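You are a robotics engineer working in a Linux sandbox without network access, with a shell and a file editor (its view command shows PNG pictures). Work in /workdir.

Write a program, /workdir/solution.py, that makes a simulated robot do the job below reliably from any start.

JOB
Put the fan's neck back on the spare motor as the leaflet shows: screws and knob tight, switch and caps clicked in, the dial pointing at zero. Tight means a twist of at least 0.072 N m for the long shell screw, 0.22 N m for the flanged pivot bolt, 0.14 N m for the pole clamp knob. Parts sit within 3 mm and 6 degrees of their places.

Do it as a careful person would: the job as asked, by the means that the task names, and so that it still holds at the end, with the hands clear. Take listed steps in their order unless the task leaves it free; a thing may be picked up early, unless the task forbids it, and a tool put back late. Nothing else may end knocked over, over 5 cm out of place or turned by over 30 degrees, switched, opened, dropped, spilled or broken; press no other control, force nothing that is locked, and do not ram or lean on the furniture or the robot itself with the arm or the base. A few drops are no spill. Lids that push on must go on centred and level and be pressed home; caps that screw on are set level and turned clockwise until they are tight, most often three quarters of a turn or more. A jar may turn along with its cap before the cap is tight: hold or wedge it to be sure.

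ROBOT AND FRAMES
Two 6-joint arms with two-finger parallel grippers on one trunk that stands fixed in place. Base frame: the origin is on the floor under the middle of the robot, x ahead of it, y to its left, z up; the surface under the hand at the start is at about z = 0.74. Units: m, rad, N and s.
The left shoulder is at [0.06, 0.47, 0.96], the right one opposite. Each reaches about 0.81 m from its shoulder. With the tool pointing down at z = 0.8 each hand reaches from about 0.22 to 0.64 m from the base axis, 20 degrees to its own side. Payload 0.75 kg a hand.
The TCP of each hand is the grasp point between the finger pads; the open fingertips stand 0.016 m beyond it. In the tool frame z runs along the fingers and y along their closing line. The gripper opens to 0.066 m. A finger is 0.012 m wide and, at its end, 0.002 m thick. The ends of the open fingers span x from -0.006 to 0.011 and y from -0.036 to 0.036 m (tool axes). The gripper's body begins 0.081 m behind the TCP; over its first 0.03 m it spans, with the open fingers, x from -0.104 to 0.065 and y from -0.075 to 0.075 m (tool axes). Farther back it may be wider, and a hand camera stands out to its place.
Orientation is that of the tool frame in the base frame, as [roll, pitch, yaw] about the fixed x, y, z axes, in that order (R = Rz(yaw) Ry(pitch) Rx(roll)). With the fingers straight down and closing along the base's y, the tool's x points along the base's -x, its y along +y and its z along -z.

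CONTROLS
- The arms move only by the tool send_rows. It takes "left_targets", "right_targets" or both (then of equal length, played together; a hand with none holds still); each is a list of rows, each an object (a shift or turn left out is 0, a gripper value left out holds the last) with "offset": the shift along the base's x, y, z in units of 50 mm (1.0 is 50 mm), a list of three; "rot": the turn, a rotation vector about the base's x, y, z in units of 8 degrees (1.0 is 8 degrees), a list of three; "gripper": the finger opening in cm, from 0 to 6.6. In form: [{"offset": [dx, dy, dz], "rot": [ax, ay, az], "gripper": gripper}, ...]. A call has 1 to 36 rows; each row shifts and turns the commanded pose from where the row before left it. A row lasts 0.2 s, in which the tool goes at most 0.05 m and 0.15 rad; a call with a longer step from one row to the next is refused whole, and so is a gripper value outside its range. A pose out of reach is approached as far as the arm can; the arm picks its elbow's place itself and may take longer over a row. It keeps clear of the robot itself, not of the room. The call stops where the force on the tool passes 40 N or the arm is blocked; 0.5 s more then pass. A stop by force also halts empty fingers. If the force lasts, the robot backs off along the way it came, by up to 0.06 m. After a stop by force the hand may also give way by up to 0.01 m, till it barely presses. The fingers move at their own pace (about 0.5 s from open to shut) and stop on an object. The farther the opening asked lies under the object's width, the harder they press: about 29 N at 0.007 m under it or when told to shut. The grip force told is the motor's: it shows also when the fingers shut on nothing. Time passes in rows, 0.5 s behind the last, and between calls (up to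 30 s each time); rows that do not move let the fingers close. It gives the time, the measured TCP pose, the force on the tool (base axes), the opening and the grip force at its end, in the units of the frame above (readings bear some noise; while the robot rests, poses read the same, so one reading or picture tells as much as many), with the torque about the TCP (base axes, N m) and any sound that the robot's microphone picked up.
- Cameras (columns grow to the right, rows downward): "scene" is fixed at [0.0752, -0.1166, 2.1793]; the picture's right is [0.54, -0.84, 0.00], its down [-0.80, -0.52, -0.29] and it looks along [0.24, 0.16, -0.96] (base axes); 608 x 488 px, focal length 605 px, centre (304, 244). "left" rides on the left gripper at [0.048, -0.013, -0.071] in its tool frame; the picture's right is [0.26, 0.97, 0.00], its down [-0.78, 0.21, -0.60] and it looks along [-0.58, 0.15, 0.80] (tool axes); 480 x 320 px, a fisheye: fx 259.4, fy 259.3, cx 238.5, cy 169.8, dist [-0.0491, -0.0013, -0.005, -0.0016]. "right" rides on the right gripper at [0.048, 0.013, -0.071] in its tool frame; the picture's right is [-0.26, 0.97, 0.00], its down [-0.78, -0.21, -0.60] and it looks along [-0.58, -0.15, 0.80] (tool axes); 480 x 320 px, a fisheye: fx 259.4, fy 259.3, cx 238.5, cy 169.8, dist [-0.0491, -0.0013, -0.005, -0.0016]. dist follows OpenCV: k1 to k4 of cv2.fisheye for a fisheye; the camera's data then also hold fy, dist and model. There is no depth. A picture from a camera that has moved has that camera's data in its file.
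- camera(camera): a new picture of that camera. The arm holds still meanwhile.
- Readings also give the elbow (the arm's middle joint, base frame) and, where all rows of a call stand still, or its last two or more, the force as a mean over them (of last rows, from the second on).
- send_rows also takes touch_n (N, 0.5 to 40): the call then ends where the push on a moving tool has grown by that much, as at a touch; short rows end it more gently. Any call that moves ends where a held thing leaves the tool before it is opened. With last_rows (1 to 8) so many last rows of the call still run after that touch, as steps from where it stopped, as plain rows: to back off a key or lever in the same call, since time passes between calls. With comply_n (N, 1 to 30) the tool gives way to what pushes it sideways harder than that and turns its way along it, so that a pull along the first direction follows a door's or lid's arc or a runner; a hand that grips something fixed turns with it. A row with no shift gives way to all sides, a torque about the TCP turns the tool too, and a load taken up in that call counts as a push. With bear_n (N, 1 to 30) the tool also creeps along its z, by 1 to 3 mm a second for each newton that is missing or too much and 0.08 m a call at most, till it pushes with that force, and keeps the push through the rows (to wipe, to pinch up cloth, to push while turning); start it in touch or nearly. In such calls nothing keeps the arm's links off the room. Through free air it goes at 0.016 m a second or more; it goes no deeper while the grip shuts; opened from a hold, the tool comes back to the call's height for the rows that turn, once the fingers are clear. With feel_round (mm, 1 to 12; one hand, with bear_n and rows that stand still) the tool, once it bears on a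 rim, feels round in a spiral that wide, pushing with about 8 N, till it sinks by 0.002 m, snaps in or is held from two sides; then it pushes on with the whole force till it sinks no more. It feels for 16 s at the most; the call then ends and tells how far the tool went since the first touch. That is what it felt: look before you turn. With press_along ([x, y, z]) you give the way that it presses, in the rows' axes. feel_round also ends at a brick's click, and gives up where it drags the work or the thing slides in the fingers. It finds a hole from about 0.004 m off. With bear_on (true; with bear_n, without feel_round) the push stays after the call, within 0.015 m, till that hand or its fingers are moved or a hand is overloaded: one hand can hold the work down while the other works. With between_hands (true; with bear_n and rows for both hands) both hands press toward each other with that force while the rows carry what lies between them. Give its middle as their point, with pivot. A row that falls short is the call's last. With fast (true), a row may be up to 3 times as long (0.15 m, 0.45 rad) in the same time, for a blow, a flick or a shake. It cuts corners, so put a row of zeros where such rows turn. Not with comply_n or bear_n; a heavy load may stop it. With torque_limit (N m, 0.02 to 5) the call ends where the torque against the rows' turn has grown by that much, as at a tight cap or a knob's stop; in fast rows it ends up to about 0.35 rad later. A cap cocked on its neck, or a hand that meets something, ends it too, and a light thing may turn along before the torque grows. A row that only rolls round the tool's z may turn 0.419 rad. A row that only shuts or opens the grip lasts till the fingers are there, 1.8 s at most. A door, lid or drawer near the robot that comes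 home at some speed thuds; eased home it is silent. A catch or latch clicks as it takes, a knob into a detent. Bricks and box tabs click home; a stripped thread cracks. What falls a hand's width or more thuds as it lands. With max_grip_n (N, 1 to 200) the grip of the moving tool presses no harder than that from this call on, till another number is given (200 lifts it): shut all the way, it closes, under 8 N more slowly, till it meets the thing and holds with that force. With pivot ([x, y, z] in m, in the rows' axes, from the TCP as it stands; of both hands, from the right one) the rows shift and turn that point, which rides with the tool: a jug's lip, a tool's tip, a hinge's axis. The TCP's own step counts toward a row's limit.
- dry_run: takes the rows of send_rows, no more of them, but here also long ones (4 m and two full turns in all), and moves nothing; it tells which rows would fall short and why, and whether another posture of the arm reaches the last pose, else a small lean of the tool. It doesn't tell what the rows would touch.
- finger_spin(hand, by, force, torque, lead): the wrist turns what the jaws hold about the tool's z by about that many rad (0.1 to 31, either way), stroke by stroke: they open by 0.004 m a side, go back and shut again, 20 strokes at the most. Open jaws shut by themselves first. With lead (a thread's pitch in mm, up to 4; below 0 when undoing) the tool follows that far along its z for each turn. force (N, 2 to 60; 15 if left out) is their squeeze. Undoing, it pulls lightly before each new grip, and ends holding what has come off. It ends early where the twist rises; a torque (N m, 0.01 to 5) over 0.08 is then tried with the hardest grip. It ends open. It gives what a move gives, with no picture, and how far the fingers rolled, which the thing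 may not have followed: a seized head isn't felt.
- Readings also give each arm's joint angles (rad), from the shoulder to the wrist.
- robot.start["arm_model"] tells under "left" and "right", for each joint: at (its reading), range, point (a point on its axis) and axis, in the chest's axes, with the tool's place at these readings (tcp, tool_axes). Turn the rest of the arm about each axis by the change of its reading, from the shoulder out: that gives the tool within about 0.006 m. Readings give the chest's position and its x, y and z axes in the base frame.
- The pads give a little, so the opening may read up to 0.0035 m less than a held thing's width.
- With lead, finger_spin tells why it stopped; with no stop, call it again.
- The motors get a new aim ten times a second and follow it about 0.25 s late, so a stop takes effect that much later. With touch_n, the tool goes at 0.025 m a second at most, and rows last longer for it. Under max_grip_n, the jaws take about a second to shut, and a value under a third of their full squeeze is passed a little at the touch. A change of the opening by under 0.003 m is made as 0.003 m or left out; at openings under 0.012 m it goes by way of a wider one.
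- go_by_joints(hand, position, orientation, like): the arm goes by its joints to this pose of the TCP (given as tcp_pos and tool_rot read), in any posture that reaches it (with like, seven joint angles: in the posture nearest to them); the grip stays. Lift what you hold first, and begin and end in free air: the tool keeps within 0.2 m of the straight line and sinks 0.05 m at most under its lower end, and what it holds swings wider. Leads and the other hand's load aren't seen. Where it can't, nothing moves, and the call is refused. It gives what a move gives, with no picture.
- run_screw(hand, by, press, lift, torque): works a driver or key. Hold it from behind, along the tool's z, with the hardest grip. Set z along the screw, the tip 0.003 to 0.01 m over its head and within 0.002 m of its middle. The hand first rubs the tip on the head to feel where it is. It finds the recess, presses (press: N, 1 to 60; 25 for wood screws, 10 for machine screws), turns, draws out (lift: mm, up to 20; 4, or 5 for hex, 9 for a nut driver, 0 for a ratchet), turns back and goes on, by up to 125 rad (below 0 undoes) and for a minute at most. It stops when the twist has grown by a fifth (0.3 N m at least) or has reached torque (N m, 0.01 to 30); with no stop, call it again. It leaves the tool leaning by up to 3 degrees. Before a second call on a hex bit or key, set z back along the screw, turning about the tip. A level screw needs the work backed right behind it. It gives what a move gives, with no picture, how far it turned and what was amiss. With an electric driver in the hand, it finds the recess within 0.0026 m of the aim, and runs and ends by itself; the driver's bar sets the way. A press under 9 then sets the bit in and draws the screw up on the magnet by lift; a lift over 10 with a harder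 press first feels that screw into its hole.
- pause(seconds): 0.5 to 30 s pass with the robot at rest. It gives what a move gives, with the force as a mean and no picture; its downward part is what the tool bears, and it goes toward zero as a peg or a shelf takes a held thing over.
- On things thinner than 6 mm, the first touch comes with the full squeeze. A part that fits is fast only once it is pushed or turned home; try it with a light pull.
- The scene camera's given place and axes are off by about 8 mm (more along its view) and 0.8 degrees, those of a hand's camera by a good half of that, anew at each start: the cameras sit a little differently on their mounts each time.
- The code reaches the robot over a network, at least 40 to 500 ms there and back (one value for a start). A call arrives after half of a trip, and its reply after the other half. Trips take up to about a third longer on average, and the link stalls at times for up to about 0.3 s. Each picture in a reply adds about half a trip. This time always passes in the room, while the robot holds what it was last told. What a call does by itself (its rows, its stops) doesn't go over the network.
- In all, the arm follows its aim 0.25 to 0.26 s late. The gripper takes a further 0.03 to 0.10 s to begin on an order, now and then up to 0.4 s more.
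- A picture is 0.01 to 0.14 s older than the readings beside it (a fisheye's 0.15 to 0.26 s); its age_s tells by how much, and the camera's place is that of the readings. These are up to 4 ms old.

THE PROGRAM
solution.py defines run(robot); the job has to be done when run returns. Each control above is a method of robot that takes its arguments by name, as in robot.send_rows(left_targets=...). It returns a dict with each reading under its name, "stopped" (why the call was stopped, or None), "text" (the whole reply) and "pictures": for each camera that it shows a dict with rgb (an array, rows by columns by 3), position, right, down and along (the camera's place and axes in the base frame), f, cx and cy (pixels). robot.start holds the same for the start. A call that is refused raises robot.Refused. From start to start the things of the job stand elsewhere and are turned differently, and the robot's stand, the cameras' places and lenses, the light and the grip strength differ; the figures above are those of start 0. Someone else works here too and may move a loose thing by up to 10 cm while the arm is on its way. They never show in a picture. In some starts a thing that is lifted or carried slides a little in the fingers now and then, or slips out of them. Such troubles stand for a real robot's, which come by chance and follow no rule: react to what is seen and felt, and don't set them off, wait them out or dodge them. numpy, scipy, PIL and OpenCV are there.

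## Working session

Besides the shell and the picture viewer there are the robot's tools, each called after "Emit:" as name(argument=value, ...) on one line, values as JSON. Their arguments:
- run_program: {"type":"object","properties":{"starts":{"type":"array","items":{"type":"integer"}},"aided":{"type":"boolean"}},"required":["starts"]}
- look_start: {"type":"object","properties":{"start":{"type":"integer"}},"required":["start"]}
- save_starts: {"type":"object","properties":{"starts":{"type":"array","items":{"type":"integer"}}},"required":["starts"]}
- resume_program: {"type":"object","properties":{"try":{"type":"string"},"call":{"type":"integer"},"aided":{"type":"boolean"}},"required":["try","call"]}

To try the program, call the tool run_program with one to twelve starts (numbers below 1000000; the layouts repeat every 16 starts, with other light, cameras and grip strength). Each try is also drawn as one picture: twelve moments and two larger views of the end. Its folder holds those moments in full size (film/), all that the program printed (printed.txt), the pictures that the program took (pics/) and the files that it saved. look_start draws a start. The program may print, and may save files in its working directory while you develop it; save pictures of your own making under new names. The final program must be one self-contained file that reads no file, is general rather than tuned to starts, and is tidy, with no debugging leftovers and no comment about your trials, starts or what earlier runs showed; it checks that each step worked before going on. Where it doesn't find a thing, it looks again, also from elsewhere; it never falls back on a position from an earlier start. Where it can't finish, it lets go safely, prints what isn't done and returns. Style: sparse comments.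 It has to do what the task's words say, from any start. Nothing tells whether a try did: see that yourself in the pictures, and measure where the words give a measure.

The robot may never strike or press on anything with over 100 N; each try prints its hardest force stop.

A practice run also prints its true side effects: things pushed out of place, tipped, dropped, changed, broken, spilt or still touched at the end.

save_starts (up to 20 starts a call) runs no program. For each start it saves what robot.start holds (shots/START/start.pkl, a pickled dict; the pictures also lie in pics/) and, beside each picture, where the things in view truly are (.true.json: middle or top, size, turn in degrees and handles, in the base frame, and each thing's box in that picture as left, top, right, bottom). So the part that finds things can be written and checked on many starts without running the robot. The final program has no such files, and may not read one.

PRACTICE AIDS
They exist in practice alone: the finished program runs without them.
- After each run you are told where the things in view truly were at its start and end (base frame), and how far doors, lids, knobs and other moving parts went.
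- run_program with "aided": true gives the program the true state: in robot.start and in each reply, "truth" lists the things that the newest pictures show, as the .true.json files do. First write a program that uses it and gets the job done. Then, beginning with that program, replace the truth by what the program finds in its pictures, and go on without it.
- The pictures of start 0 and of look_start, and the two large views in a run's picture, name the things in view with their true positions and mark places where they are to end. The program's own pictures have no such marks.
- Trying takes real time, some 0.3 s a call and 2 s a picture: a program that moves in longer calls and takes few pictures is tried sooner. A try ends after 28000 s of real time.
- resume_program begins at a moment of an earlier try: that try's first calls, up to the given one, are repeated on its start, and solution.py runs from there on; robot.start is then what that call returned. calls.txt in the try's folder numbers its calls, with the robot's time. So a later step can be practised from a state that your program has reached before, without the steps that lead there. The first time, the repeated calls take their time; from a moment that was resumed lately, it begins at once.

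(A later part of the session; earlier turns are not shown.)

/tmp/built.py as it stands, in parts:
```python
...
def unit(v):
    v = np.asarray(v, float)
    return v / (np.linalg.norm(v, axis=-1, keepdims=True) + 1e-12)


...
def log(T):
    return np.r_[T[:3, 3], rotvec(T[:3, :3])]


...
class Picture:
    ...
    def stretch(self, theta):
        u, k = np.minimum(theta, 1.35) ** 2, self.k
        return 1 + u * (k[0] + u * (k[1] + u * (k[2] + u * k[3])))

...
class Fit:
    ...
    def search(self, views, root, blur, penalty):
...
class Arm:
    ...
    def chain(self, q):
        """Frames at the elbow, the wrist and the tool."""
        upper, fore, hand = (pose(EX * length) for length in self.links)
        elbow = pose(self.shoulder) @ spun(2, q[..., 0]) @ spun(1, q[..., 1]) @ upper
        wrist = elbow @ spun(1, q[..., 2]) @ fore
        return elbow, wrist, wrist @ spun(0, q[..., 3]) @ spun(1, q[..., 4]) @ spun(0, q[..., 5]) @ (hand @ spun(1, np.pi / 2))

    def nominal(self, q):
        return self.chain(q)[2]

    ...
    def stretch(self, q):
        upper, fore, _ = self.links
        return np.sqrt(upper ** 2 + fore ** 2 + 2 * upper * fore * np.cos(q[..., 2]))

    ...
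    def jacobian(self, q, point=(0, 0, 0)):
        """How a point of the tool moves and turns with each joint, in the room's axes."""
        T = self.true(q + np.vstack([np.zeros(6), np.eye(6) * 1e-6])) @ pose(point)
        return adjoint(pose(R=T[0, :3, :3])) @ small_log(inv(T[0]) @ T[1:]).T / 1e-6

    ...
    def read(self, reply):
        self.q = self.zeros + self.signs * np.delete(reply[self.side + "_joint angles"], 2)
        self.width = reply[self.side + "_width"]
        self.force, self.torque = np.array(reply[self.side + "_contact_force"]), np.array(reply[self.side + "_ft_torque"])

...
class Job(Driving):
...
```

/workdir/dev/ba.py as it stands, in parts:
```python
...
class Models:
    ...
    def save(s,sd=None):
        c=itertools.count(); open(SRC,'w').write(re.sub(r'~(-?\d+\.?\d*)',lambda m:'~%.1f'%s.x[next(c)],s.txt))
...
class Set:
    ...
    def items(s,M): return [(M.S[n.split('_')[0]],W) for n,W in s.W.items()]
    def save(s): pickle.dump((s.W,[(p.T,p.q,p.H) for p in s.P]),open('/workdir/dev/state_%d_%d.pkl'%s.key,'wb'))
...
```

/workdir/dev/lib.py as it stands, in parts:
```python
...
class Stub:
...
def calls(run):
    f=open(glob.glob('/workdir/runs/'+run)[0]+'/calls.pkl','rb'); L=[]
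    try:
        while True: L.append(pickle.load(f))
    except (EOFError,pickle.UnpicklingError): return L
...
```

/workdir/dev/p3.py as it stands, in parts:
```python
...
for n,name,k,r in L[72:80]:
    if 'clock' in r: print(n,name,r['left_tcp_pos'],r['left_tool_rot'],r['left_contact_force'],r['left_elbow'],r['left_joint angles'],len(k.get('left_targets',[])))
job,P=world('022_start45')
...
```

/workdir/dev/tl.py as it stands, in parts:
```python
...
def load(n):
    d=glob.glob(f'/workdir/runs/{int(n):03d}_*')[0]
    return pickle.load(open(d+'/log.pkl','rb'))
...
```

```bash
cd /workdir; for s in 97 98 100 101 102 103 104 107 108 109 111; do echo == $s; W=110 dev/L 035_start$s "STEP turn_bolt" "STEP drive_bolt" | grep -v "grasp\|refine" | sed 's/stroke q5 -2.7[0-9]//; s/TEXT.*left the tool.*/LEFT/; s/\[0.[0-9]*, 0.[0-9]*,//' | cut -c1-75| head -24; done
```

```text
== 97
900 1259s STEP turn_bolt real 1845 cpu 72
909 1278s stroke q5 -2.66 w 0.0 Fz -2 0.1,-0.9,6.7 tw -0.01  0.817] -151.00
914 1283s stroke q5 -2.65 w 9.4 Fz 1 -0.1,-0.3,2.5 tw 0.01  0.817] -151.00
920 1295s stroke q5 -2.65 w 9.4 Fz 1 0.4,-0.6,2.5 tw -0.01  0.816] -92.00
925 1307s stroke q5 -2.64 w 9.4 Fz -1 0.2,0.3,2.2 tw 0.01  0.815] -40.00
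926 1309s LEFT
927 1310s TROUBLE the left arm was stopped
930 1314s STEP turn_bolt real 1899 cpu 73
939 1328s stroke q5 -2.66 w 9.4 Fz -1 0.1,0.9,1.0 tw 0.00  0.815] -116.00
945 1340s stroke q5 -2.64 w 9.4 Fz 0 0.5,-0.3,0.6 tw -0.01  0.814] -60.00
951 1352s stroke q5 -2.64 w 9.4 Fz 2 -0.3,0.6,-0.3 tw -0.01  0.813] -2.00
957 1364s stroke q5 -2.65 w 9.0 Fz -1 0.6,0.6,-1.5 tw 0.01  0.812] 57.00
965 1378s stroke q5 -2.66 w 9.7 Fz 0 0.6,0.6,-2.5 tw -0.01  0.811] 111.00
966 1382s LEFT
967 1383s TROUBLE the left arm was stopped
970 1388s STEP drive_bolt real 1979 cpu 73
== 98
922 1273s STEP turn_bolt real 1862 cpu 101
930 1285s LEFT
931 1286s TROUBLE the left arm was stopped
934 1290s STEP turn_bolt real 1880 cpu 101
943 1297s stroke q5 -2.64 w 9.6 Fz 0 1.0,-0.2,5.3 tw -0.02  0.817] 36.00
944 1301s LEFT
945 1302s TROUBLE the left arm was stopped
948 1306s STEP turn_bolt real 1898 cpu 101
957 1323s stroke q5 -2.64 w 9.3 Fz 0 0.6,-0.1,4.5 tw 0.02  0.816] -161.00
964 1335s stroke q5 -2.64 w 9.3 Fz -1 0.5,-0.2,2.4 tw -0.00  0.815] -104.00
973 1348s stroke q5 -2.64 w 9.3 Fz 0 0.3,0.6,2.0 tw 0.01  0.814] -45.00
980 1362s stroke q5 -2.65 w 9.0 Fz -1 0.3,-0.6,1.2 tw 0.02  0.813] 12.00
987 1374s stroke q5 -2.65 w 9.0 Fz -0 0.8,-0.4,0.6 tw -0.00  0.813] 69.00
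995 1387s stroke q5 -2.65 w 9.6 Fz 0 0.4,-0.2,-0.9 tw -0.00  0.812] 123.00
1003 1400s stroke q5 -2.64 w 9.3 Fz 0 0.2,0.4,-0.9 tw -0.00  0.811] -177.00
1004 1403s LEFT
1005 1404s TROUBLE the left arm was stopped
1005 1404s FAILED bolt the left arm was stopped
1008 1408s RESULT bolt est-true 0.0,0.0,-0.0 tilt 0/0 yaw 1/75.0
1008 1408s STEP bush real 2014 cpu 101
1008 1408s route cord bush 0.05 left direct tilt 0 slope 0 w 16 open 23
1018 1419s gripped 1.5,-0.3,0.1 rot 1.0,-0.1,-1.0 F -4.8,8.8,3.5 w 10.6 z 2
1034 1435s inserted 2.2,-1.0,3.3 rot 0.1,0.1,-0.2 F 2.8,-1.7,13.8 w 14.4 z 
1041 1441s inserted 2.2,-0.9,2.6 rot 0.1,0.1,-0.2 F -10.2,6.3,2.1 w 14.4 z 
== 100
734 1065s STEP turn_bolt real 1397 cpu 80
743 1082s stroke q5 -2.64 w 9.1 Fz 0 0.5,0.2,4.1 tw -0.01  0.817] -119.00
750 1094s stroke q5 -2.66 w 9.1 Fz 2 1.1,-0.0,2.8 tw 0.01  0.816] -56.00
757 1106s stroke q5 -2.65 w 9.3 Fz 2 0.5,-0.4,2.7 tw -0.01  0.815] 1.00
758 1110s LEFT
759 1111s TROUBLE the left arm was stopped
762 1115s STEP turn_bolt real 1444 cpu 81
772 1134s stroke q5 -2.64 w 9.3 Fz -0 0.8,-0.5,2.3 tw -0.00  0.814] 87.00
778 1146s stroke q5 -2.65 w 9.1 Fz 0 -0.0,0.6,1.0 tw 0.01  0.813] 146.00
788 1160s stroke q5 -2.65 w 9.1 Fz 2 0.7,0.2,-1.2 tw 0.01  0.813] -142.00
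793 1170s stroke q5 -2.63 w 9.1 Fz -0 0.4,0.6,-1.2 tw -0.04  0.812] -84.00
798 1181s stroke q5 -2.64 w 9.3 Fz 0 0.8,-0.2,-1.2 tw 0.01  0.811] -17.00
799 1185s LEFT
800 1186s TROUBLE the left arm was stopped
803 1189s STEP drive_bolt real 1534 cpu 81
== 101
968 1353s STEP turn_bolt real 1970 cpu 89
977 1366s stroke q5 -2.60 w 9.2 Fz -1 0.6,0.8,3.5 tw 0.03  0.817] 172.00
983 1378s stroke q5 -2.60 w 9.2 Fz 1 1.1,-0.1,3.7 tw 0.03  0.816] -126.00
989 1390s stroke q5 -2.60 w 9.5 Fz 1 0.5,0.8,3.1 tw 0.00  0.815] -69.00
990 1393s LEFT
991 1394s TROUBLE the left arm was stopped
994 1398s STEP turn_bolt real 2017 cpu 89
1003 1414s stroke q5 -2.60 w 9.2 Fz 0 0.3,0.1,1.8 tw 0.03  0.814] 159.00
1010 1426s stroke q5 -2.59 w 9.0 Fz 0 0.3,-0.4,1.1 tw 0.03  0.814] -122.00
1016 1438s stroke q5 -2.60 w 9.5 Fz 2 0.6,-0.1,-0.4 tw 0.01  0.813] -67.00
1024 1451s stroke q5 -2.59 w 8.9 Fz -0 0.2,0.2,-1.5 tw 0.03  0.812] -9.00
1031 1464s stroke q5 -2.60 w 9.2 Fz -1 -0.1,1.3,-2.8 tw 0.03  0.811] 57.00
1032 1468s LEFT
1033 1469s TROUBLE the left arm was stopped
1036 1474s STEP drive_bolt real 2109 cpu 89
== 102
853 1185s STEP turn_bolt real 1653 cpu 81
862 1200s stroke q5 -2.64 w 9.1 Fz -0 -0.3,0.3,4.6 tw 0.01  0.817] -155.00
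869 1213s stroke q5 -2.64 w 9.6 Fz 1 0.2,0.2,4.2 tw 0.00  0.816] -58.00
870 1216s LEFT
871 1217s TROUBLE the left arm was stopped
874 1222s STEP turn_bolt real 1685 cpu 81
883 1237s stroke q5 -2.64 w 9.1 Fz -1 0.4,-0.5,2.8 tw -0.04  0.815] 172.00
889 1249s stroke q5 -2.63 w 9.1 Fz 0 1.1,-0.5,2.6 tw -0.01  0.815] -115.00
900 1265s stroke q5 -2.63 w 9.6 Fz 1 -0.1,0.3,-0.2 tw 0.01  0.814] -59.00
905 1276s stroke q5 -2.63 w 9.4 Fz -0 -0.5,1.3,-0.7 tw 0.01  0.813] -1.00
910 1287s stroke q5 -2.63 w 9.4 Fz -0 0.7,0.4,-0.1 tw 0.01  0.812] 68.00
916 1298s stroke q5 -2.64 w 9.6 Fz 0 0.3,-0.8,-1.8 tw -0.01  0.811] 123.00
921 1308s STEP drive_bolt real 1788 cpu 81
== 103
811 1085s STEP turn_bolt real 1450 cpu 67
820 1101s stroke q5 -2.61 w 9.1 Fz 1 0.5,-0.2,5.0 tw -0.01  0.817] -37.00
821 1103s LEFT
822 1104s TROUBLE the left arm was stopped
825 1107s STEP turn_bolt real 1466 cpu 68
833 1119s stroke q5 -2.61 w 9.5 Fz 0 0.6,-0.5,3.6 tw -0.01  0.816] -116.00
839 1130s stroke q5 -2.62 w 9.5 Fz 0 0.3,-0.8,2.2 tw -0.01  0.815] -58.00
845 1142s stroke q5 -2.62 w 9.5 Fz -1 -0.2,0.2,2.2 tw -0.03  0.815] 4.00
846 1144s LEFT
847 1145s TROUBLE the left arm was stopped
850 1148s STEP turn_bolt real 1503 cpu 68
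858 1160s stroke q5 -2.61 w 9.1 Fz -0 0.6,-1.2,1.4 tw -0.03  0.814] -93.00
865 1173s stroke q5 -2.61 w 9.1 Fz -0 0.6,-0.9,-0.0 tw 0.01  0.814] -25.00
873 1186s stroke q5 -2.61 w 9.5 Fz -0 -0.0,-0.6,-0.7 tw -0.01  0.813] 32.00
881 1199s stroke q5 -2.62 w 9.1 Fz 0 0.4,0.3,-1.7 tw -0.01  0.812] 92.00
886 1208s STEP drive_bolt real 1567 cpu 68
== 104
1069 1381s STEP turn_bolt real 2105 cpu 74
1077 1391s  w 9.1 Fz -0 0.7,-0.5,5.3 tw -0.01  0.819] 98.00
1083 1402s  w 9.1 Fz 0 0.9,-0.6,3.4 tw -0.00  0.817] 156.00
1089 1414s  w 9.5 Fz 0 0.3,-0.3,3.4 tw 0.01  0.816] -149.00
1095 1425s  w 9.1 Fz 0 0.2,0.2,0.9 tw -0.01  0.815] -90.00
1102 1437s  w 9.5 Fz 0 0.4,0.6,0.9 tw -0.03  0.814] -27.00
1109 1450s  w 9.5 Fz 1 0.3,0.8,0.1 tw -0.01  0.813] 29.00
1116 1462s  w 9.5 Fz -0 0.4,-0.0,-0.8 tw -0.01  0.812] 88.00
1122 1474s  w 9.5 Fz -0 -0.7,1.5,-2.7 tw 0.01  0.812] 156.00
1127 1482s STEP drive_bolt real 2220 cpu 75
== 107
943 1173s STEP turn_bolt real 1634 cpu 71
952 1188s stroke q5 -2.69 w 8.9 Fz 0 1.0,-0.5,5.4 tw -0.01  0.817] 96.00
953 1191s LEFT
954 1192s TROUBLE the left arm was stopped
957 1196s STEP turn_bolt real 1661 cpu 71
965 1209s stroke q5 -2.69 w 9.2 Fz 0 0.7,-0.3,3.8 tw 0.02  0.816] -43.00
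971 1220s stroke q5 -2.69 w 9.2 Fz 1 0.6,-0.3,2.2 tw -0.01  0.815] 15.00
977 1232s stroke q5 -2.69 w 9.2 Fz -0 1.0,-0.4,2.4 tw 0.03  0.814] 71.00
983 1243s stroke q5 -2.68 w 9.6 Fz 0 0.8,-0.6,1.1 tw -0.01  0.814] 128.00
989 1254s stroke q5 -2.68 w 9.2 Fz 1 0.7,-0.9,1.5 tw 0.00  0.813] -168.00
990 1258s LEFT
991 1259s TROUBLE the left arm was stopped
994 1263s STEP turn_bolt real 1727 cpu 71
1004 1281s stroke q5 -2.69 w 9.2 Fz -0 0.7,0.1,-0.2 tw 0.00  0.812] -73.00
1010 1292s stroke q5 -2.69 w 8.9 Fz 1 -0.6,1.6,-1.6 tw 0.05  0.811] -16.00
1015 1301s STEP drive_bolt real 1772 cpu 71
== 108
1040 1548s STEP turn_bolt real 2144 cpu 119
1048 1559s stroke q5 -2.63 w 0.0 Fz -0 1.0,-0.7,6.4 tw 0.00  0.817] 93.00
1053 1564s stroke q5 -2.65 w 0.0 Fz -1 0.9,-1.2,5.5 tw 0.01  0.817] 93.00
1059 1571s stroke q5 -2.65 w 9.2 Fz 0 0.3,-0.2,3.5 tw -0.02  0.817] 95.00
1066 1583s stroke q5 -2.65 w 9.2 Fz 0 1.1,0.1,2.6 tw 0.02  0.816] 147.00
1072 1596s stroke q5 -2.63 w 9.5 Fz 1 1.1,0.2,0.5 tw 0.02  0.815] -154.00
1082 1613s stroke q5 -2.65 w 9.2 Fz -1 0.3,-0.6,-0.9 tw 0.03  0.814] -95.00
1094 1631s stroke q5 -2.65 w 8.9 Fz 0 -0.2,0.4,-1.8 tw 0.00  0.813] -27.00
1100 1644s stroke q5 -2.64 w 9.5 Fz 1 -0.2,0.8,0.2 tw 0.00  0.812] 26.00
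1101 1645s TEXT stopped in row 2 (left hand): the force on the tool passed 
1102 1646s TROUBLE the left arm was stopped
1105 1650s STEP turn_bolt real 2247 cpu 119
1117 1662s stroke q5 -2.64 w 9.5 Fz 1 0.2,-0.1,-1.8 tw 0.00  0.812] 31.00
1126 1677s stroke q5 -2.64 w 9.2 Fz 0 0.2,0.2,-2.1 tw 0.00  0.812] 89.00
1127 1680s LEFT
1128 1681s TROUBLE the left arm was stopped
1131 1686s STEP drive_bolt real 2289 cpu 119
== 109
876 1672s STEP turn_bolt real 1971 cpu 116
886 1692s  w 0.0 Fz 1 0.9,-0.6,8.2 tw 0.01  0.817] -139.00
897 1706s  w 0.0 Fz 0 0.8,-1.4,6.3 tw 0.01  0.817] -136.00
910 1722s  w 0.0 Fz -3 1.4,0.3,9.1 tw 0.01  0.817] -136.00
923 1738s  w 0.0 Fz -1 0.8,-1.4,5.2 tw 0.01  0.817] -136.00
923 1738s TROUBLE the pivot bolt isn't in its hole
983 1893s rack 0.22 40
1013 1978s route pivot bolt 2.77 left via tilt 20 slope 13 w 5 open 15
1016 1991s TROUBLE the pivot bolt isn't where it was
1044 2052s route pivot bolt 3.32 left via tilt 20 slope -14 w 5 open 18
1049 2074s TROUBLE the pivot bolt isn't where it was
1175 2369s rack 0.12 173
1207 2479s Traceback (most recent call last):
  File "solution.py", line 2481, in run
    try: main(job)
         ~~~~^^^^^
  File "solution.py", line 2496, in main
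    else: job.fit_part(key)
          ~~~~~~~~~~~~^^^^^
  File "solution.py", line 2337, in fit_part
    self.persist(key, self.mount)
    ~~~~~~~~~~~~^^^^^^^^^^^^^^^^^
  File "solution.py", line 2319, in persist
    self.recover(key)
== 111
809 1079s STEP turn_bolt real 1534 cpu 69
818 1091s  w 9.0 Fz 1 0.1,0.8,5.5 tw -0.03  0.817] 78.00
825 1103s  w 9.4 Fz -0 -0.1,-0.3,3.5 tw -0.02  0.816] 138.00
831 1114s  w 9.7 Fz -0 0.1,-0.8,2.6 tw 0.00  0.815] -159.00
837 1126s  w 9.4 Fz -0 0.7,-0.9,3.3 tw -0.02  0.814] -92.00
838 1127s LEFT
839 1128s TROUBLE the left arm was stopped
842 1131s STEP turn_bolt real 1592 cpu 69
851 1140s  w 9.4 Fz 1 0.1,-0.5,0.9 tw -0.02  0.814] -96.00
857 1151s  w 9.4 Fz 1 0.5,-1.0,-0.3 tw -0.02  0.813] -33.00
863 1162s  w 9.7 Fz 1 0.6,-0.8,-0.3 tw -0.02  0.812] 23.00
869 1173s  w 9.0 Fz 1 0.3,-0.7,-1.4 tw -0.02  0.812] 81.00
874 1181s STEP drive_bolt real 1664 cpu 70
```

```bash
cd /workdir/dev; cat s9.py; cat lib.py | head -60; export OMP_NUM_THREADS=1 OPENBLAS_NUM_THREADS=1; python s9.py 035_start109 878 912 | cut -c1-170
```

```text
# s9.py run a b : per call tip position rel. bench, joints, force
from lib import *
job,P=world(sys.argv[1]); a,b=map(int,sys.argv[2:4]); q0=None
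for n,name,k,r in calls(sys.argv[1]):
    if a<=n<=b and 'clock' in r:
        arm=job.arms['right_targets' in k or k.get('hand')=='right']; arm.read(r); q0=arm.q if q0 is None else q0
        print(n,name[:2],'%.0f'%r['clock'],(apply(inv(job.bench.T)@arm.tool,TIP)*1e3).round(1),((arm.q-q0)*1e3).round().astype(int),'F',arm.force.round().astype(int),'Tz %.2f w %.1f'%(arm.torque[2],arm.width*1e3),r['stopped'] or '')
import glob,re,sys,time,pickle,json,os
sys.path.insert(0,'/workdir/dev')
def source(): return re.sub(r'~(?=-?\d)','',''.join(open(f).read() for f in sorted(glob.glob('/workdir/src/[a-y]_*.py'))))
open('/tmp/built.py','w').write(source()); exec(compile(source(),'/tmp/built.py','exec'))
def note(*a): pass
from tl import ld,tagged,grid,lab,show
np.set_printoptions(linewidth=220,suppress=True,precision=2)
class Stub:
    class Refused(Exception): pass
    def __init__(s,start): s.start=start; s.next=None
    def camera(s,camera): return {'pictures':{camera:s.next}}
def replay(arm,d):
    arm.robot.next=d; arm.width=d['read'][arm.side+'_width']; return arm.picture()
def overlay(p,items,k=2,crop=None,size=None,others=()):
    uv=[p.trace(p.visible(sh,T,[it for j,it in enumerate(items) if j!=i]+list(others),1.5 if k>4 else 3),T)[0] for i,(sh,T) in enumerate(items)]
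    uv=np.vstack(uv) if uv else np.zeros((0,2))
    H,W=p.rgb.shape[:2]; c=np.array([(W-1)/2,(H-1)/2]) if crop is None else np.array(crop); size=size or (int(W*k),int(H*k))
    M=np.array([[-k,0,size[0]/2+k*c[0]],[0,-k,size[1]/2+k*c[1]]],float)
    im=cv2.warpAffine(p.rgb[:,:,::-1].copy(),M,size,flags=cv2.INTER_CUBIC)
    for q in uv@M[:,:2].T+M[:,2]: cv2.circle(im,tuple(np.round(q*8).astype(int)),6,(255,255,0),-1,cv2.LINE_AA,3)
    return im
exec(open('/workdir/dev/aid.py').read())
def shot(s):
    d=pickle.load(open(f'/workdir/shots/{s}/start.pkl','rb')); T={}
    for k in ('scene','left','right'):
        for t in json.load(open(f'/workdir/shots/{s}/pics/000_{k}.true.json'))['things']: T[t['name']]=t
    return d,list(T.values())
def calls(run):
    f=open(glob.glob('/workdir/runs/'+run)[0]+'/calls.pkl','rb'); L=[]
    try:
        while True: L.append(pickle.load(f))
    except (EOFError,pickle.UnpicklingError): return L
def world(run,key='end'):
    """Job with the calibration of a snapshot, and all pictures of the run by call number."""
    d=glob.glob('/workdir/runs/'+run)[0]; S=pickle.load(open(f'{d}/state_{key}.pkl','rb')); job=Job(Stub(S['start'])); job.bench.T=S['bench']
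    for k,v in S['parts'].items(): job.parts[k].T,job.parts[k].sure,job.parts[k].fitted=(*v,False)[:3]
    job.leaflet.T=S.get('leaflet'); job.driver.T=S.get('driver',job.bench.T@DRIVER_HOLE); job.truth=S.get('truth')
    for a,x in zip(job.arms,S['arms']): a.__dict__.update(x)
    P={}
    for n,name,k,r in calls(run):
        if name=='camera' and k['camera']!='scene':
            a=job.arms[k['camera']=='right']; a.read(last); a.robot.next=r['pictures'][a.side]; P[n]=a.picture(); P[n].truth=r.get('truth')
        elif 'clock' in r: last=r
    return job,P
def zoom(p,X,k,size=(700,700),items=(),others=()): return overlay(p,list(items),k,p.project(apply(inv(p.T),np.array(X))),size,others)
def rec(s):
    job,P=world(f'02[12]_start{s}'); job.truth=pickle.load(open(glob.glob(f'/workdir/runs/02[12]_start{s}')[0]+'/state_end.pkl','rb'))['truth']; return job,list(P.values())
def cases(run,what=None):
    """Yields (job in the recorded state, case, latest picture of the arm)."""
    L=calls(run); job=Job(Stub(L[0][3])); pics={}
    for n,name,k,r in L:
        if name=='camera': pics[n]=(k['camera'],r['pictures'][k['camera']],last,r.get('truth'))
        elif 'clock' in r: last=r
    def pic(n):
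        side,d,last,tr=pics[n]; a=job.arms[side=='right']; a.read(last); a.robot.next=d; p=a.picture(); p.truth=tr; p.n=n
        if a.held is not None: p.blockers.append((a.held.shape,inv(a.eye(None))@a.grasp))
        return p
    job.pic,job.pics=pic,pics; job.s=int(run.split('start')[1])
    for c in pickle.load(open(f'/workdir/cases/{run}.pkl','rb')):
        if what and c['what'] not in what: continue
878 go 1679 [-207.9 -508.1  256.6] [0 0 0 0 0 0] F [9 0 1] Tz 0.01 w 65.5 
879 se 1680 [-211.8  438.6  254.1] [   9  -11   11   -4    1 -890] F [ 0  0 -1] Tz -0.02 w 17.2 
880 se 1685 [ -1.3  -1.5 107.8] [ -787  1399 -1548    16   -61 -3227] F [-20  19  -1] Tz -0.03 w 17.2 
881 go 1686 [  0.1  -2.3 107.5] [ -787  1405 -1558    18   -61 -3229] F [-4  4  3] Tz 0.02 w 17.2 
883 se 1688 [-0.   0.7 92.1] [ -782  1411 -1520    13   -94 -3229] F [ 9 -9  3] Tz -0.01 w 17.2 
884 se 1690 [ 0.2  0.5 90.1] [ -782  1411 -1513    13  -103 -3231] F [-10  10   2] Tz -0.02 w 17.2 
885 go 1691 [ 0.9  0.4 94.1] [ -782  1410 -1524    15   -93 -3231] F [-13  13  -3] Tz -0.03 w 17.2 
886 se 1692 [ 0.8 -0.7 93.9] [ -782  1411 -1525    11   -96 -3231] F [ 16 -16   1] Tz 0.01 w 0.0 
887 se 1694 [ 2.4  0.7 92.2] [ -780  1408 -1513    15  -108 -3231] F [ 16 -16   0] Tz -0.02 w 17.9 
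888 se 1695 [ 2.   0.4 94.2] [ -780  1408 -1520    13  -100 -3147] F [ 11 -11   2] Tz -0.03 w 17.9 
889 go 1696 [ 0.4 -0.6 91.5] [ -780  1408 -1511     4  -108 -3229] F [-7  8 -2] Tz 0.01 w 17.9 
890 go 1698 [ 0.6 -0.8 92.1] [ -780  1408 -1513     4  -107 -3229] F [ 6 -6  1] Tz 0.03 w 17.9 
891 go 1699 [ 0.4 -0.6 91.5] [ -780  1408 -1511     4  -108 -3229] F [ 5 -6  1] Tz -0.02 w 17.9 
892 go 1700 [ 1.1 -1.2 92.3] [ -780  1408 -1513     4  -110 -3229] F [ 9 -9  2] Tz 0.00 w 17.9 
893 go 1701 [ 0.7 -0.9 91.6] [ -780  1408 -1511     4  -110 -3229] F [ 8 -8  2] Tz 0.00 w 17.9 
894 go 1702 [ 0.7 -0.9 91.6] [ -780  1408 -1511     4  -110 -3229] F [ 7 -8  2] Tz -0.02 w 17.9 
895 go 1704 [-0.  -0.7 87.3] [ -780  1410 -1501     2  -119 -3229] F [ 16 -16   3] Tz -0.04 w 17.9 
896 go 1705 [-1.2 -0.7 89. ] [ -782  1406 -1499     4  -115 -3229] F [-13  12  -3] Tz 0.00 w 17.9 
897 se 1706 [ 0.6 -1.4 92. ] [ -780  1405 -1506     2  -115 -3229] F [ 5 -5  0] Tz -0.03 w 0.0 
898 se 1708 [ 0.2 -1.  91.9] [ -780  1405 -1506     2  -112 -3229] F [-11  12  -2] Tz 0.01 w 17.9 
899 se 1709 [ 0.9 -1.6 91.4] [ -780  1406 -1506     2  -117 -3145] F [ 8 -8  1] Tz 0.03 w 17.9 
900 go 1710 [ 0.1 -0.9 90.4] [ -780  1405 -1501     2  -117 -3227] F [-2  2  0] Tz 0.00 w 17.9 
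901 go 1711 [ 0.4 -0.6 90.4] [ -780  1405 -1501     4  -117 -3227] F [-2  2 -1] Tz -0.01 w 17.9 
902 go 1712 [ 0.4 -0.6 90.4] [ -780  1405 -1501     4  -117 -3227] F [-3  2  0] Tz -0.01 w 17.9 
903 go 1714 [ 0.7 -0.8 90.4] [ -780  1406 -1503     4  -117 -3227] F [ 9 -9  2] Tz 0.00 w 17.9 
904 go 1715 [ 1.  -1.1 90.5] [ -780  1406 -1503     4  -119 -3227] F [ 12 -11   2] Tz -0.03 w 17.9 
905 go 1716 [-0.9  0.7 86.2] [ -780  1406 -1490     4  -121 -3227] F [ 22 -22   3] Tz -0.01 w 17.9 
906 go 1717 [-0.8 -1.1 86.7] [ -782  1405 -1489     4  -128 -3227] F [ 0  0 -2] Tz 0.03 w 17.9 
907 go 1718 [-0.8 -1.1 86.7] [ -782  1405 -1489     4  -128 -3227] F [-3  1 -2] Tz 0.03 w 17.9 
908 go 1720 [ 0.7  0.6 90.2] [ -782  1403 -1497    15  -117 -3229] F [-14  14  -2] Tz 0.00 w 17.9 
909 go 1721 [ 0.2  1.1 90.1] [ -782  1403 -1497    15  -114 -3227] F [-10  10  -4] Tz 0.00 w 17.9 
910 se 1722 [ 1.3  0.3 94.8] [ -782  1401 -1508    16  -107 -3229] F [-15  13  -3] Tz 0.02 w 0.0 
911 se 1723 [ 2.2 -0.6 94.4] [ -782  1403 -1510    16  -112 -3229] F [ 13 -14   1] Tz 0.01 w 17.9 
912 se 1724 [ 2.5 -1.1 96.6] [ -782  1403 -1517    15  -107 -3147] F [ 9 -9  2] Tz 0.02 w 17.9 
```

```bash
cd /workdir/dev; export OMP_NUM_THREADS=1 OPENBLAS_NUM_THREADS=1; cat > k1.py <<'E'
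from lib import *
for s in sys.argv[1:]:
    L=calls('035_start'+s); job=Job(Stub(L[0][3]))
    for arm in job.arms:
        d=[]
        for n,name,k,r in L:
            if 'clock' in r:
                arm.read(r); T=arm.nominal(arm.q); w=arm.chain(arm.q)[1][:3,3]; u=unit(w-arm.shoulder)
                e=np.array(r[arm.side+'_tcp_pos'])-T[:3,3]; d.append((arm.stretch(arm.q),e@u*1e3,*e*1e3,arm.q[2]))
        d=np.unique(np.array(d),axis=0); far=d[d[:,0]>0.53]
        S=pickle.load(open(f'/workdir/runs/035_start{s}/state_bolt.pkl','rb'))
        print(s,arm.side,np.array(arm.links)*1e3,arm.shoulder*1e3,'far',len(far),far[:,1:5].mean(0) if len(far) else '',far[:,1].std().round(2) if len(far) else '','minelbow',d[:,5].min().round(2),'lag',S['arms'][job.arms.index(arm)]['lag'][1:3]*1e3)
E
python k1.py 109 99 108 97
```

```text
109 left [305.87 299.92 199.73] [ 60.  469.9 959.9] far 274 [-0.14 -0.07  0.15  0.1 ] 0.26 minelbow 0.29 lag [-21.79  -7.69]
109 right [305.87 299.93 199.71] [  60.  -470.1  959.9] far 291 [0.01 0.01 0.02 0.1 ] 0.27 minelbow 0.3 lag [-21.2  -9.4]
99 left [305.82 300.02 199.72] [ 60.1 469.9 959.8] far 151 [-0.15 -0.07  0.16  0.13] 0.27 minelbow 0.37 lag [-19.62  -6.54]
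99 right [305.83 299.93 199.73] [  60.1 -470.1  959.8] far 18 [0.15 0.05 0.14 0.25] 0.21 minelbow 0.63 lag [-21.81  -8.31]
108 left [305.83 300.07 199.72] [ 59.9 470.  960.1] far 525 [-0.07 -0.04  0.01 -0.18] 0.24 minelbow 0.44 lag [-19.41  -9.29]
108 right [305.83 299.95 199.72] [  59.9 -470.   960.1] far 67 [ 0.01  0.22 -0.14 -0.18] 0.27 minelbow 0.43 lag [-18.17 -10.99]
97 left [305.89 300.03 199.73] [ 60.2 470.  959.9] far 469 [-0.2  -0.19  0.11  0.03] 0.27 minelbow 0.38 lag [-22.26  -6.52]
97 right [305.86 300.01 199.83] [  60.2 -470.   959.9] far 99 [-0.17 -0.16 -0.09  0.08] 0.25 minelbow 0.34 lag [-22.38  -5.67]
```

```bash
cd /workdir/dev; export OMP_NUM_THREADS=1 OPENBLAS_NUM_THREADS=1; cat > k2.py <<'E'
from lib import *
L=calls(sys.argv[1]); job=Job(Stub(L[0][3])); a,b=map(int,sys.argv[2:4]); arm=job.arms[0]
for n,name,k,r in L:
    if a<=n<=b and 'clock' in r:
        arm.read(r); tau=arm.jacobian(arm.q).T@np.r_[arm.force,arm.torque]
        aim=arm.zeros+arm.signs*np.delete(k['like'],2) if 'like' in k else None
        print(n,name[:2],(arm.q[1:3]*1e3).round(),'tau',tau[1:3].round(1),'aim-q',None if aim is None else ((aim-arm.q)[1:3]*1e3).round(1),'' if aim is None else (aim[1:3]*1e3).round(1))
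E
python k2.py 035_start109 880 912; python k2.py 035_start99 838 856
```

```text
880 se [-355.  373.] tau [3.  5.8] aim-q None 
881 go [-349.  363.] tau [-0.9  0.4] aim-q [ -7.  -10.2] [-356.5  352.3]
883 se [-343.  401.] tau [-3.1 -3.5] aim-q None 
884 se [-343.  408.] tau [0.4 2.3] aim-q None 
885 go [-344.  397.] tau [3.8 4.8] aim-q [-26.4   0.1] [-370.9  396.6]
886 se [-343.  396.] tau [-2.9 -4.8] aim-q None 
887 se [-346.  408.] tau [-2.5 -4.8] aim-q None 
888 se [-346.  401.] tau [-2.7 -3.6] aim-q None 
889 go [-346.  410.] tau [2.2 2.7] aim-q [-27.4   4.4] [-373.8  414. ]
890 go [-346.  408.] tau [-1.6 -2.1] aim-q [-27.4   8. ] [-373.8  415.6]
891 go [-346.  410.] tau [-1.2 -1.7] aim-q [-27.4   7.6] [-373.8  417.2]
892 go [-346.  408.] tau [-2.5 -3.2] aim-q [-27.4  11.2] [-373.8  418.8]
893 go [-346.  410.] tau [-2.1 -2.7] aim-q [-27.4  10.8] [-373.8  420.4]
894 go [-346.  410.] tau [-2.3 -2.8] aim-q [-27.4  12.4] [-373.8  422. ]
895 go [-344.  420.] tau [-4.  -5.6] aim-q [-29.4   4. ] [-373.8  423.6]
896 go [-348.  422.] tau [3.9 4.8] aim-q [-23.4 -12.9] [-371.8  408.6]
897 se [-349.  415.] tau [-0.8 -1.4] aim-q None 
898 se [-349.  415.] tau [2.9 3.9] aim-q None 
899 se [-348.  415.] tau [-1.8 -2.7] aim-q None 
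900 go [-349.  420.] tau [0.4 0.6] aim-q [-26.4   2. ] [-375.8  421.5]
901 go [-349.  420.] tau [0.7 0.7] aim-q [-27.4   4. ] [-376.8  423.5]
902 go [-349.  420.] tau [0.5 0.7] aim-q [-27.4   5.6] [-376.8  425.1]
903 go [-348.  418.] tau [-2.5 -3.2] aim-q [-28.4   9.2] [-376.8  426.7]
904 go [-348.  418.] tau [-3. -4.] aim-q [-27.4  10.8] [-375.8  428.3]
905 go [-348.  431.] tau [-5.2 -7.6] aim-q [-27.4  -0.6] [-375.8  429.9]
906 go [-349.  432.] tau [1.6 1. ] aim-q [-26.4 -11.9] [-375.8  419.6]
907 go [-349.  432.] tau [1.5 1.2] aim-q [-27.4 -10.9] [-376.8  420.6]
908 go [-351.  424.] tau [3.2 4.6] aim-q [-25.4  -2.9] [-376.8  420.6]
909 go [-351.  424.] tau [3.5 4. ] aim-q [-27.4 -10.9] [-378.8  412.6]
910 se [-353.  413.] tau [3.5 4.9] aim-q None 
911 se [-351.  411.] tau [-2.3 -4.1] aim-q None 
912 se [-351.  404.] tau [-2.1 -2.9] aim-q None 
838 se [-916. 1462.] tau [-0.2 -1. ] aim-q None 
839 se [-916. 1462.] tau [-0.  -0.3] aim-q None 
840 se [-916. 1462.] tau [0.8 0.7] aim-q None 
841 go [-916. 1471.] tau [-1.  -2.8] aim-q [-18.3   1.5] [-934.2 1472.6]
842 go [-916. 1471.] tau [0.5 0.3] aim-q [-18.3  -7.7] [-934.2 1463.3]
843 go [-918. 1471.] tau [ 0.4 -0.9] aim-q [-16.3  -7.7] [-934.2 1463.3]
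844 go [-918. 1476.] tau [-1.4 -3.7] aim-q [-18.3   0.1] [-936.2 1476.2]
845 go [-918. 1476.] tau [1.2 0.3] aim-q [-18.2  -7.7] [-936.1 1468.3]
846 go [-918. 1476.] tau [ 0.4 -1. ] aim-q [-18.2  -7.7] [-936.1 1468.3]
847 go [-918. 1478.] tau [-0.5 -3. ] aim-q [-18.2  -9.7] [-936.1 1468.3]
848 go [-918. 1478.] tau [1.2 1. ] aim-q [-18.2  -7.7] [-936.1 1470.3]
849 se [-918. 1478.] tau [-0.3 -0.8] aim-q None 
850 se [-918. 1480.] tau [0.7 1.3] aim-q None 
851 se [-918. 1480.] tau [ 0.6 -0.1] aim-q None 
852 se [-918. 1478.] tau [1. 1.] aim-q None 
853 go [-918. 1478.] tau [ 0.1 -1.3] aim-q [-18.2  -7.7] [-936.1 1470.3]
854 go [-918. 1478.] tau [ 0.6 -0.4] aim-q [-18.2  -7.7] [-936.1 1470.3]
855 se [-918. 1478.] tau [ 0.1 -0.4] aim-q None 
856 se [-918. 1481.] tau [0.8 1.5] aim-q None 
```

```bash
cd /workdir/dev; export OMP_NUM_THREADS=1 OPENBLAS_NUM_THREADS=1; cat > k3.py <<'E'
from lib import *
D=[]
for s in (97,98,99,100,101,102,103,104,107,108,109,111):
  L=calls(f'035_start{s}'); job=Job(Stub(L[0][3]))
  for n,name,k,r in L:
    if 'like' in k and 'clock' in r:
        arm=job.arms[k['hand']=='right']; arm.read(r); tau=arm.jacobian(arm.q).T@np.r_[arm.force,arm.torque]
        aim=arm.zeros+arm.signs*np.delete(k['like'],2)
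        D.append((s,k['hand']=='right',aim[2],(aim-arm.q)[2]*1e3,tau[2],aim[1],n))
  del L
D=np.array(D); np.save('/tmp/k3.npy',D)
ok=D[:,2]>1; c=np.polyfit(D[ok,4],D[ok,3],1); print(c); res=D[:,3]-np.polyval(c,D[:,4])
for a,b in zip(*(lambda e:(e[:-1],e[1:]))([0.2,.35,.38,.41,.44,.47,.5,.55,.6,.7,.8,1,1.3,3])):
    m=(D[:,2]>a)&(D[:,2]<=b)
    if m.any(): print(a,b,m.sum(),res[m].mean().round(1),res[m].std().round(1),{int(s):(int((m&(D[:,0]==s)).sum()),float(res[m&(D[:,0]==s)].std().round(1))) for s in np.unique(D[m,0]) if (m&(D[:,0]==s)).sum()>8 and b<.71})
E
python k3.py
```

```text
[-1.36 -6.53]
0.2 0.35 2 -2.3 0.3 {}
0.35 0.38 14 2.0 8.3 {109: (11, 8.3)}
0.38 0.41 15 -4.0 7.8 {109: (11, 8.8)}
0.41 0.44 57 2.4 9.1 {109: (36, 8.0)}
0.44 0.47 43 -0.9 8.2 {97: (19, 5.6), 101: (12, 10.6)}
0.47 0.5 86 -0.5 6.7 {97: (29, 5.7), 101: (27, 7.6), 108: (24, 4.9)}
0.5 0.55 98 -1.9 7.0 {97: (24, 5.6), 98: (9, 5.0), 103: (14, 9.5), 104: (9, 2.7), 107: (12, 7.1), 108: (14, 6.0)}
0.55 0.6 177 -2.0 5.3 {97: (11, 4.0), 98: (22, 6.2), 101: (24, 4.4), 104: (28, 4.5), 108: (30, 5.3), 109: (26, 5.3), 111: (21, 5.9)}
0.6 0.7 275 -1.8 5.0 {97: (53, 4.1), 99: (11, 4.5), 100: (25, 4.8), 101: (29, 5.6), 102: (21, 4.7), 103: (43, 5.3), 104: (12, 4.3), 107: (11, 4.7), 108: (20, 5.1), 109: (21, 5.1), 111: (22, 3.7)}
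0.7 0.8 434 -1.8 4.6 {}
0.8 1 920 -0.8 3.8 {}
1 1.3 2154 -0.7 3.4 {}
1.3 3 3647 0.4 2.8 {}
```

```bash
cd /workdir; python3 - <<'E'
import re,glob
for s in (97,98,99,100,101,102,103,104,107,108,109,111):
    t=open(f'runs/035_start{s}/log.txt').read().split('\n'); cur=None; out={}
    for l in t:
        m=re.search(r'STEP (\w+)',l)
        if m: cur=m.group(1)
        if cur in('turn_screw1','turn_screw2','turn_knob'):
            m=re.search(r'stroke q5 (\S+) w (\S+) Fz (\S+) \S+,\S+,(\S+) tw (\S+) \[.*\] \S+ ?(.*)',l)
            if m: out.setdefault(cur[5:],[]).append(m.group(4)+('E' if float(m.group(2))<2 else '')+(' ['+m.group(6)+']' if m.group(6) and cur=='turn_knob' else ''))
            if 'TROUBLE' in l: out.setdefault(cur[5:],[]).append('T')
    for k,v in out.items(): print(s,k,' '.join(v) if k!='knob' else v[-1])
E
```

```text
97 screw1 0.4 1.7 -0.6 0.2 -1.2 -1.5 -1.7
97 screw2 1.4 0.7 -0.8 -0.0 -1.0 -0.9 -1.6
97 knob 17.1 [0 10 18 27 32 28 52 59 56]
98 screw1 1.0 1.1 0.5 0.0 -1.3 -1.0 -1.9
98 screw2 -0.2 0.7 -1.0 -0.1 -0.6 -1.6 -1.9
98 knob 17.8 [0 9 21 30 27 33 29 42 44 45]
99 screw1 0.9 0.9 0.1 -0.2 -1.6 -0.4 -1.6
99 screw2 1.0 0.0 0.5 0.1 -0.4 -1.2 -1.9
99 knob 17.6 [0 16 19 34 27 29 47 54 64]
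100 screw1 1.1 1.0 0.5 -0.7 -0.4 -1.6 -1.8
100 screw2 0.3E 0.7E -2.6E -2.6E T T T T T
100 knob 18.2 [0 1 14 34 26 40 48 44]
101 screw1 1.1 -0.3 0.1 -0.8 -1.2 -0.7 -1.7
101 screw2 0.7 -0.5 -0.8 -1.4 -0.3 -1.6 -1.6
101 knob 17.9 [0 11 8 8 24 25 36 32 33 29 44 45 55]
102 screw1 0.8 0.3 -0.6 -0.6 -0.8 -1.0 -1.7
102 screw2 0.9 0.4 0.3 -0.7 -0.9 -1.6 -1.0
102 knob 17.1 [0 6 16 29 33 35 31]
103 screw1 1.2 0.3 0.6 -1.3 -1.7 -0.8 -2.1
103 screw2 1.8 -0.6 0.3 0.2 -0.2 -2.1 -1.1
104 screw1 1.4 -0.1 -0.2 0.7 -1.1 -1.1 -1.5
104 screw2 0.9 0.6 0.4 0.4 -1.5 -0.0 -1.9
104 knob 17.4 [0 8 22 29 30 32 37 43 44]
107 screw1 1.1 0.6 -0.2 0.6 -0.8 -1.3 -1.4
107 screw2 0.8 0.8 0.1 -0.8 0.7 -1.1 -0.2
107 knob 16.5 [0 7 29 21 34 24 59 65 67]
108 screw1 0.4 0.3 0.9 -0.7 -0.1 -1.9 -1.5
108 screw2 1.6 1.0 -0.5 0.5 -1.5 -0.8 -0.9 T
108 knob 18.4 [0 14 31 29 30 29 31 48 48 51]
109 screw1 -0.7 -0.4 -0.3 0.2 -1.6 -1.5 -0.7
109 screw2 -0.1E 1.0E -1.7E -1.2E T T T T T
111 screw1 1.3 0.6 0.5 0.1 -0.5 -0.6 -1.9
111 screw2 -0.1 -0.2 0.2 -1.3 -0.6 -0.7 -1.1
111 knob 17.5 [0 19 29 31 31 36 32 37 38 38]
```

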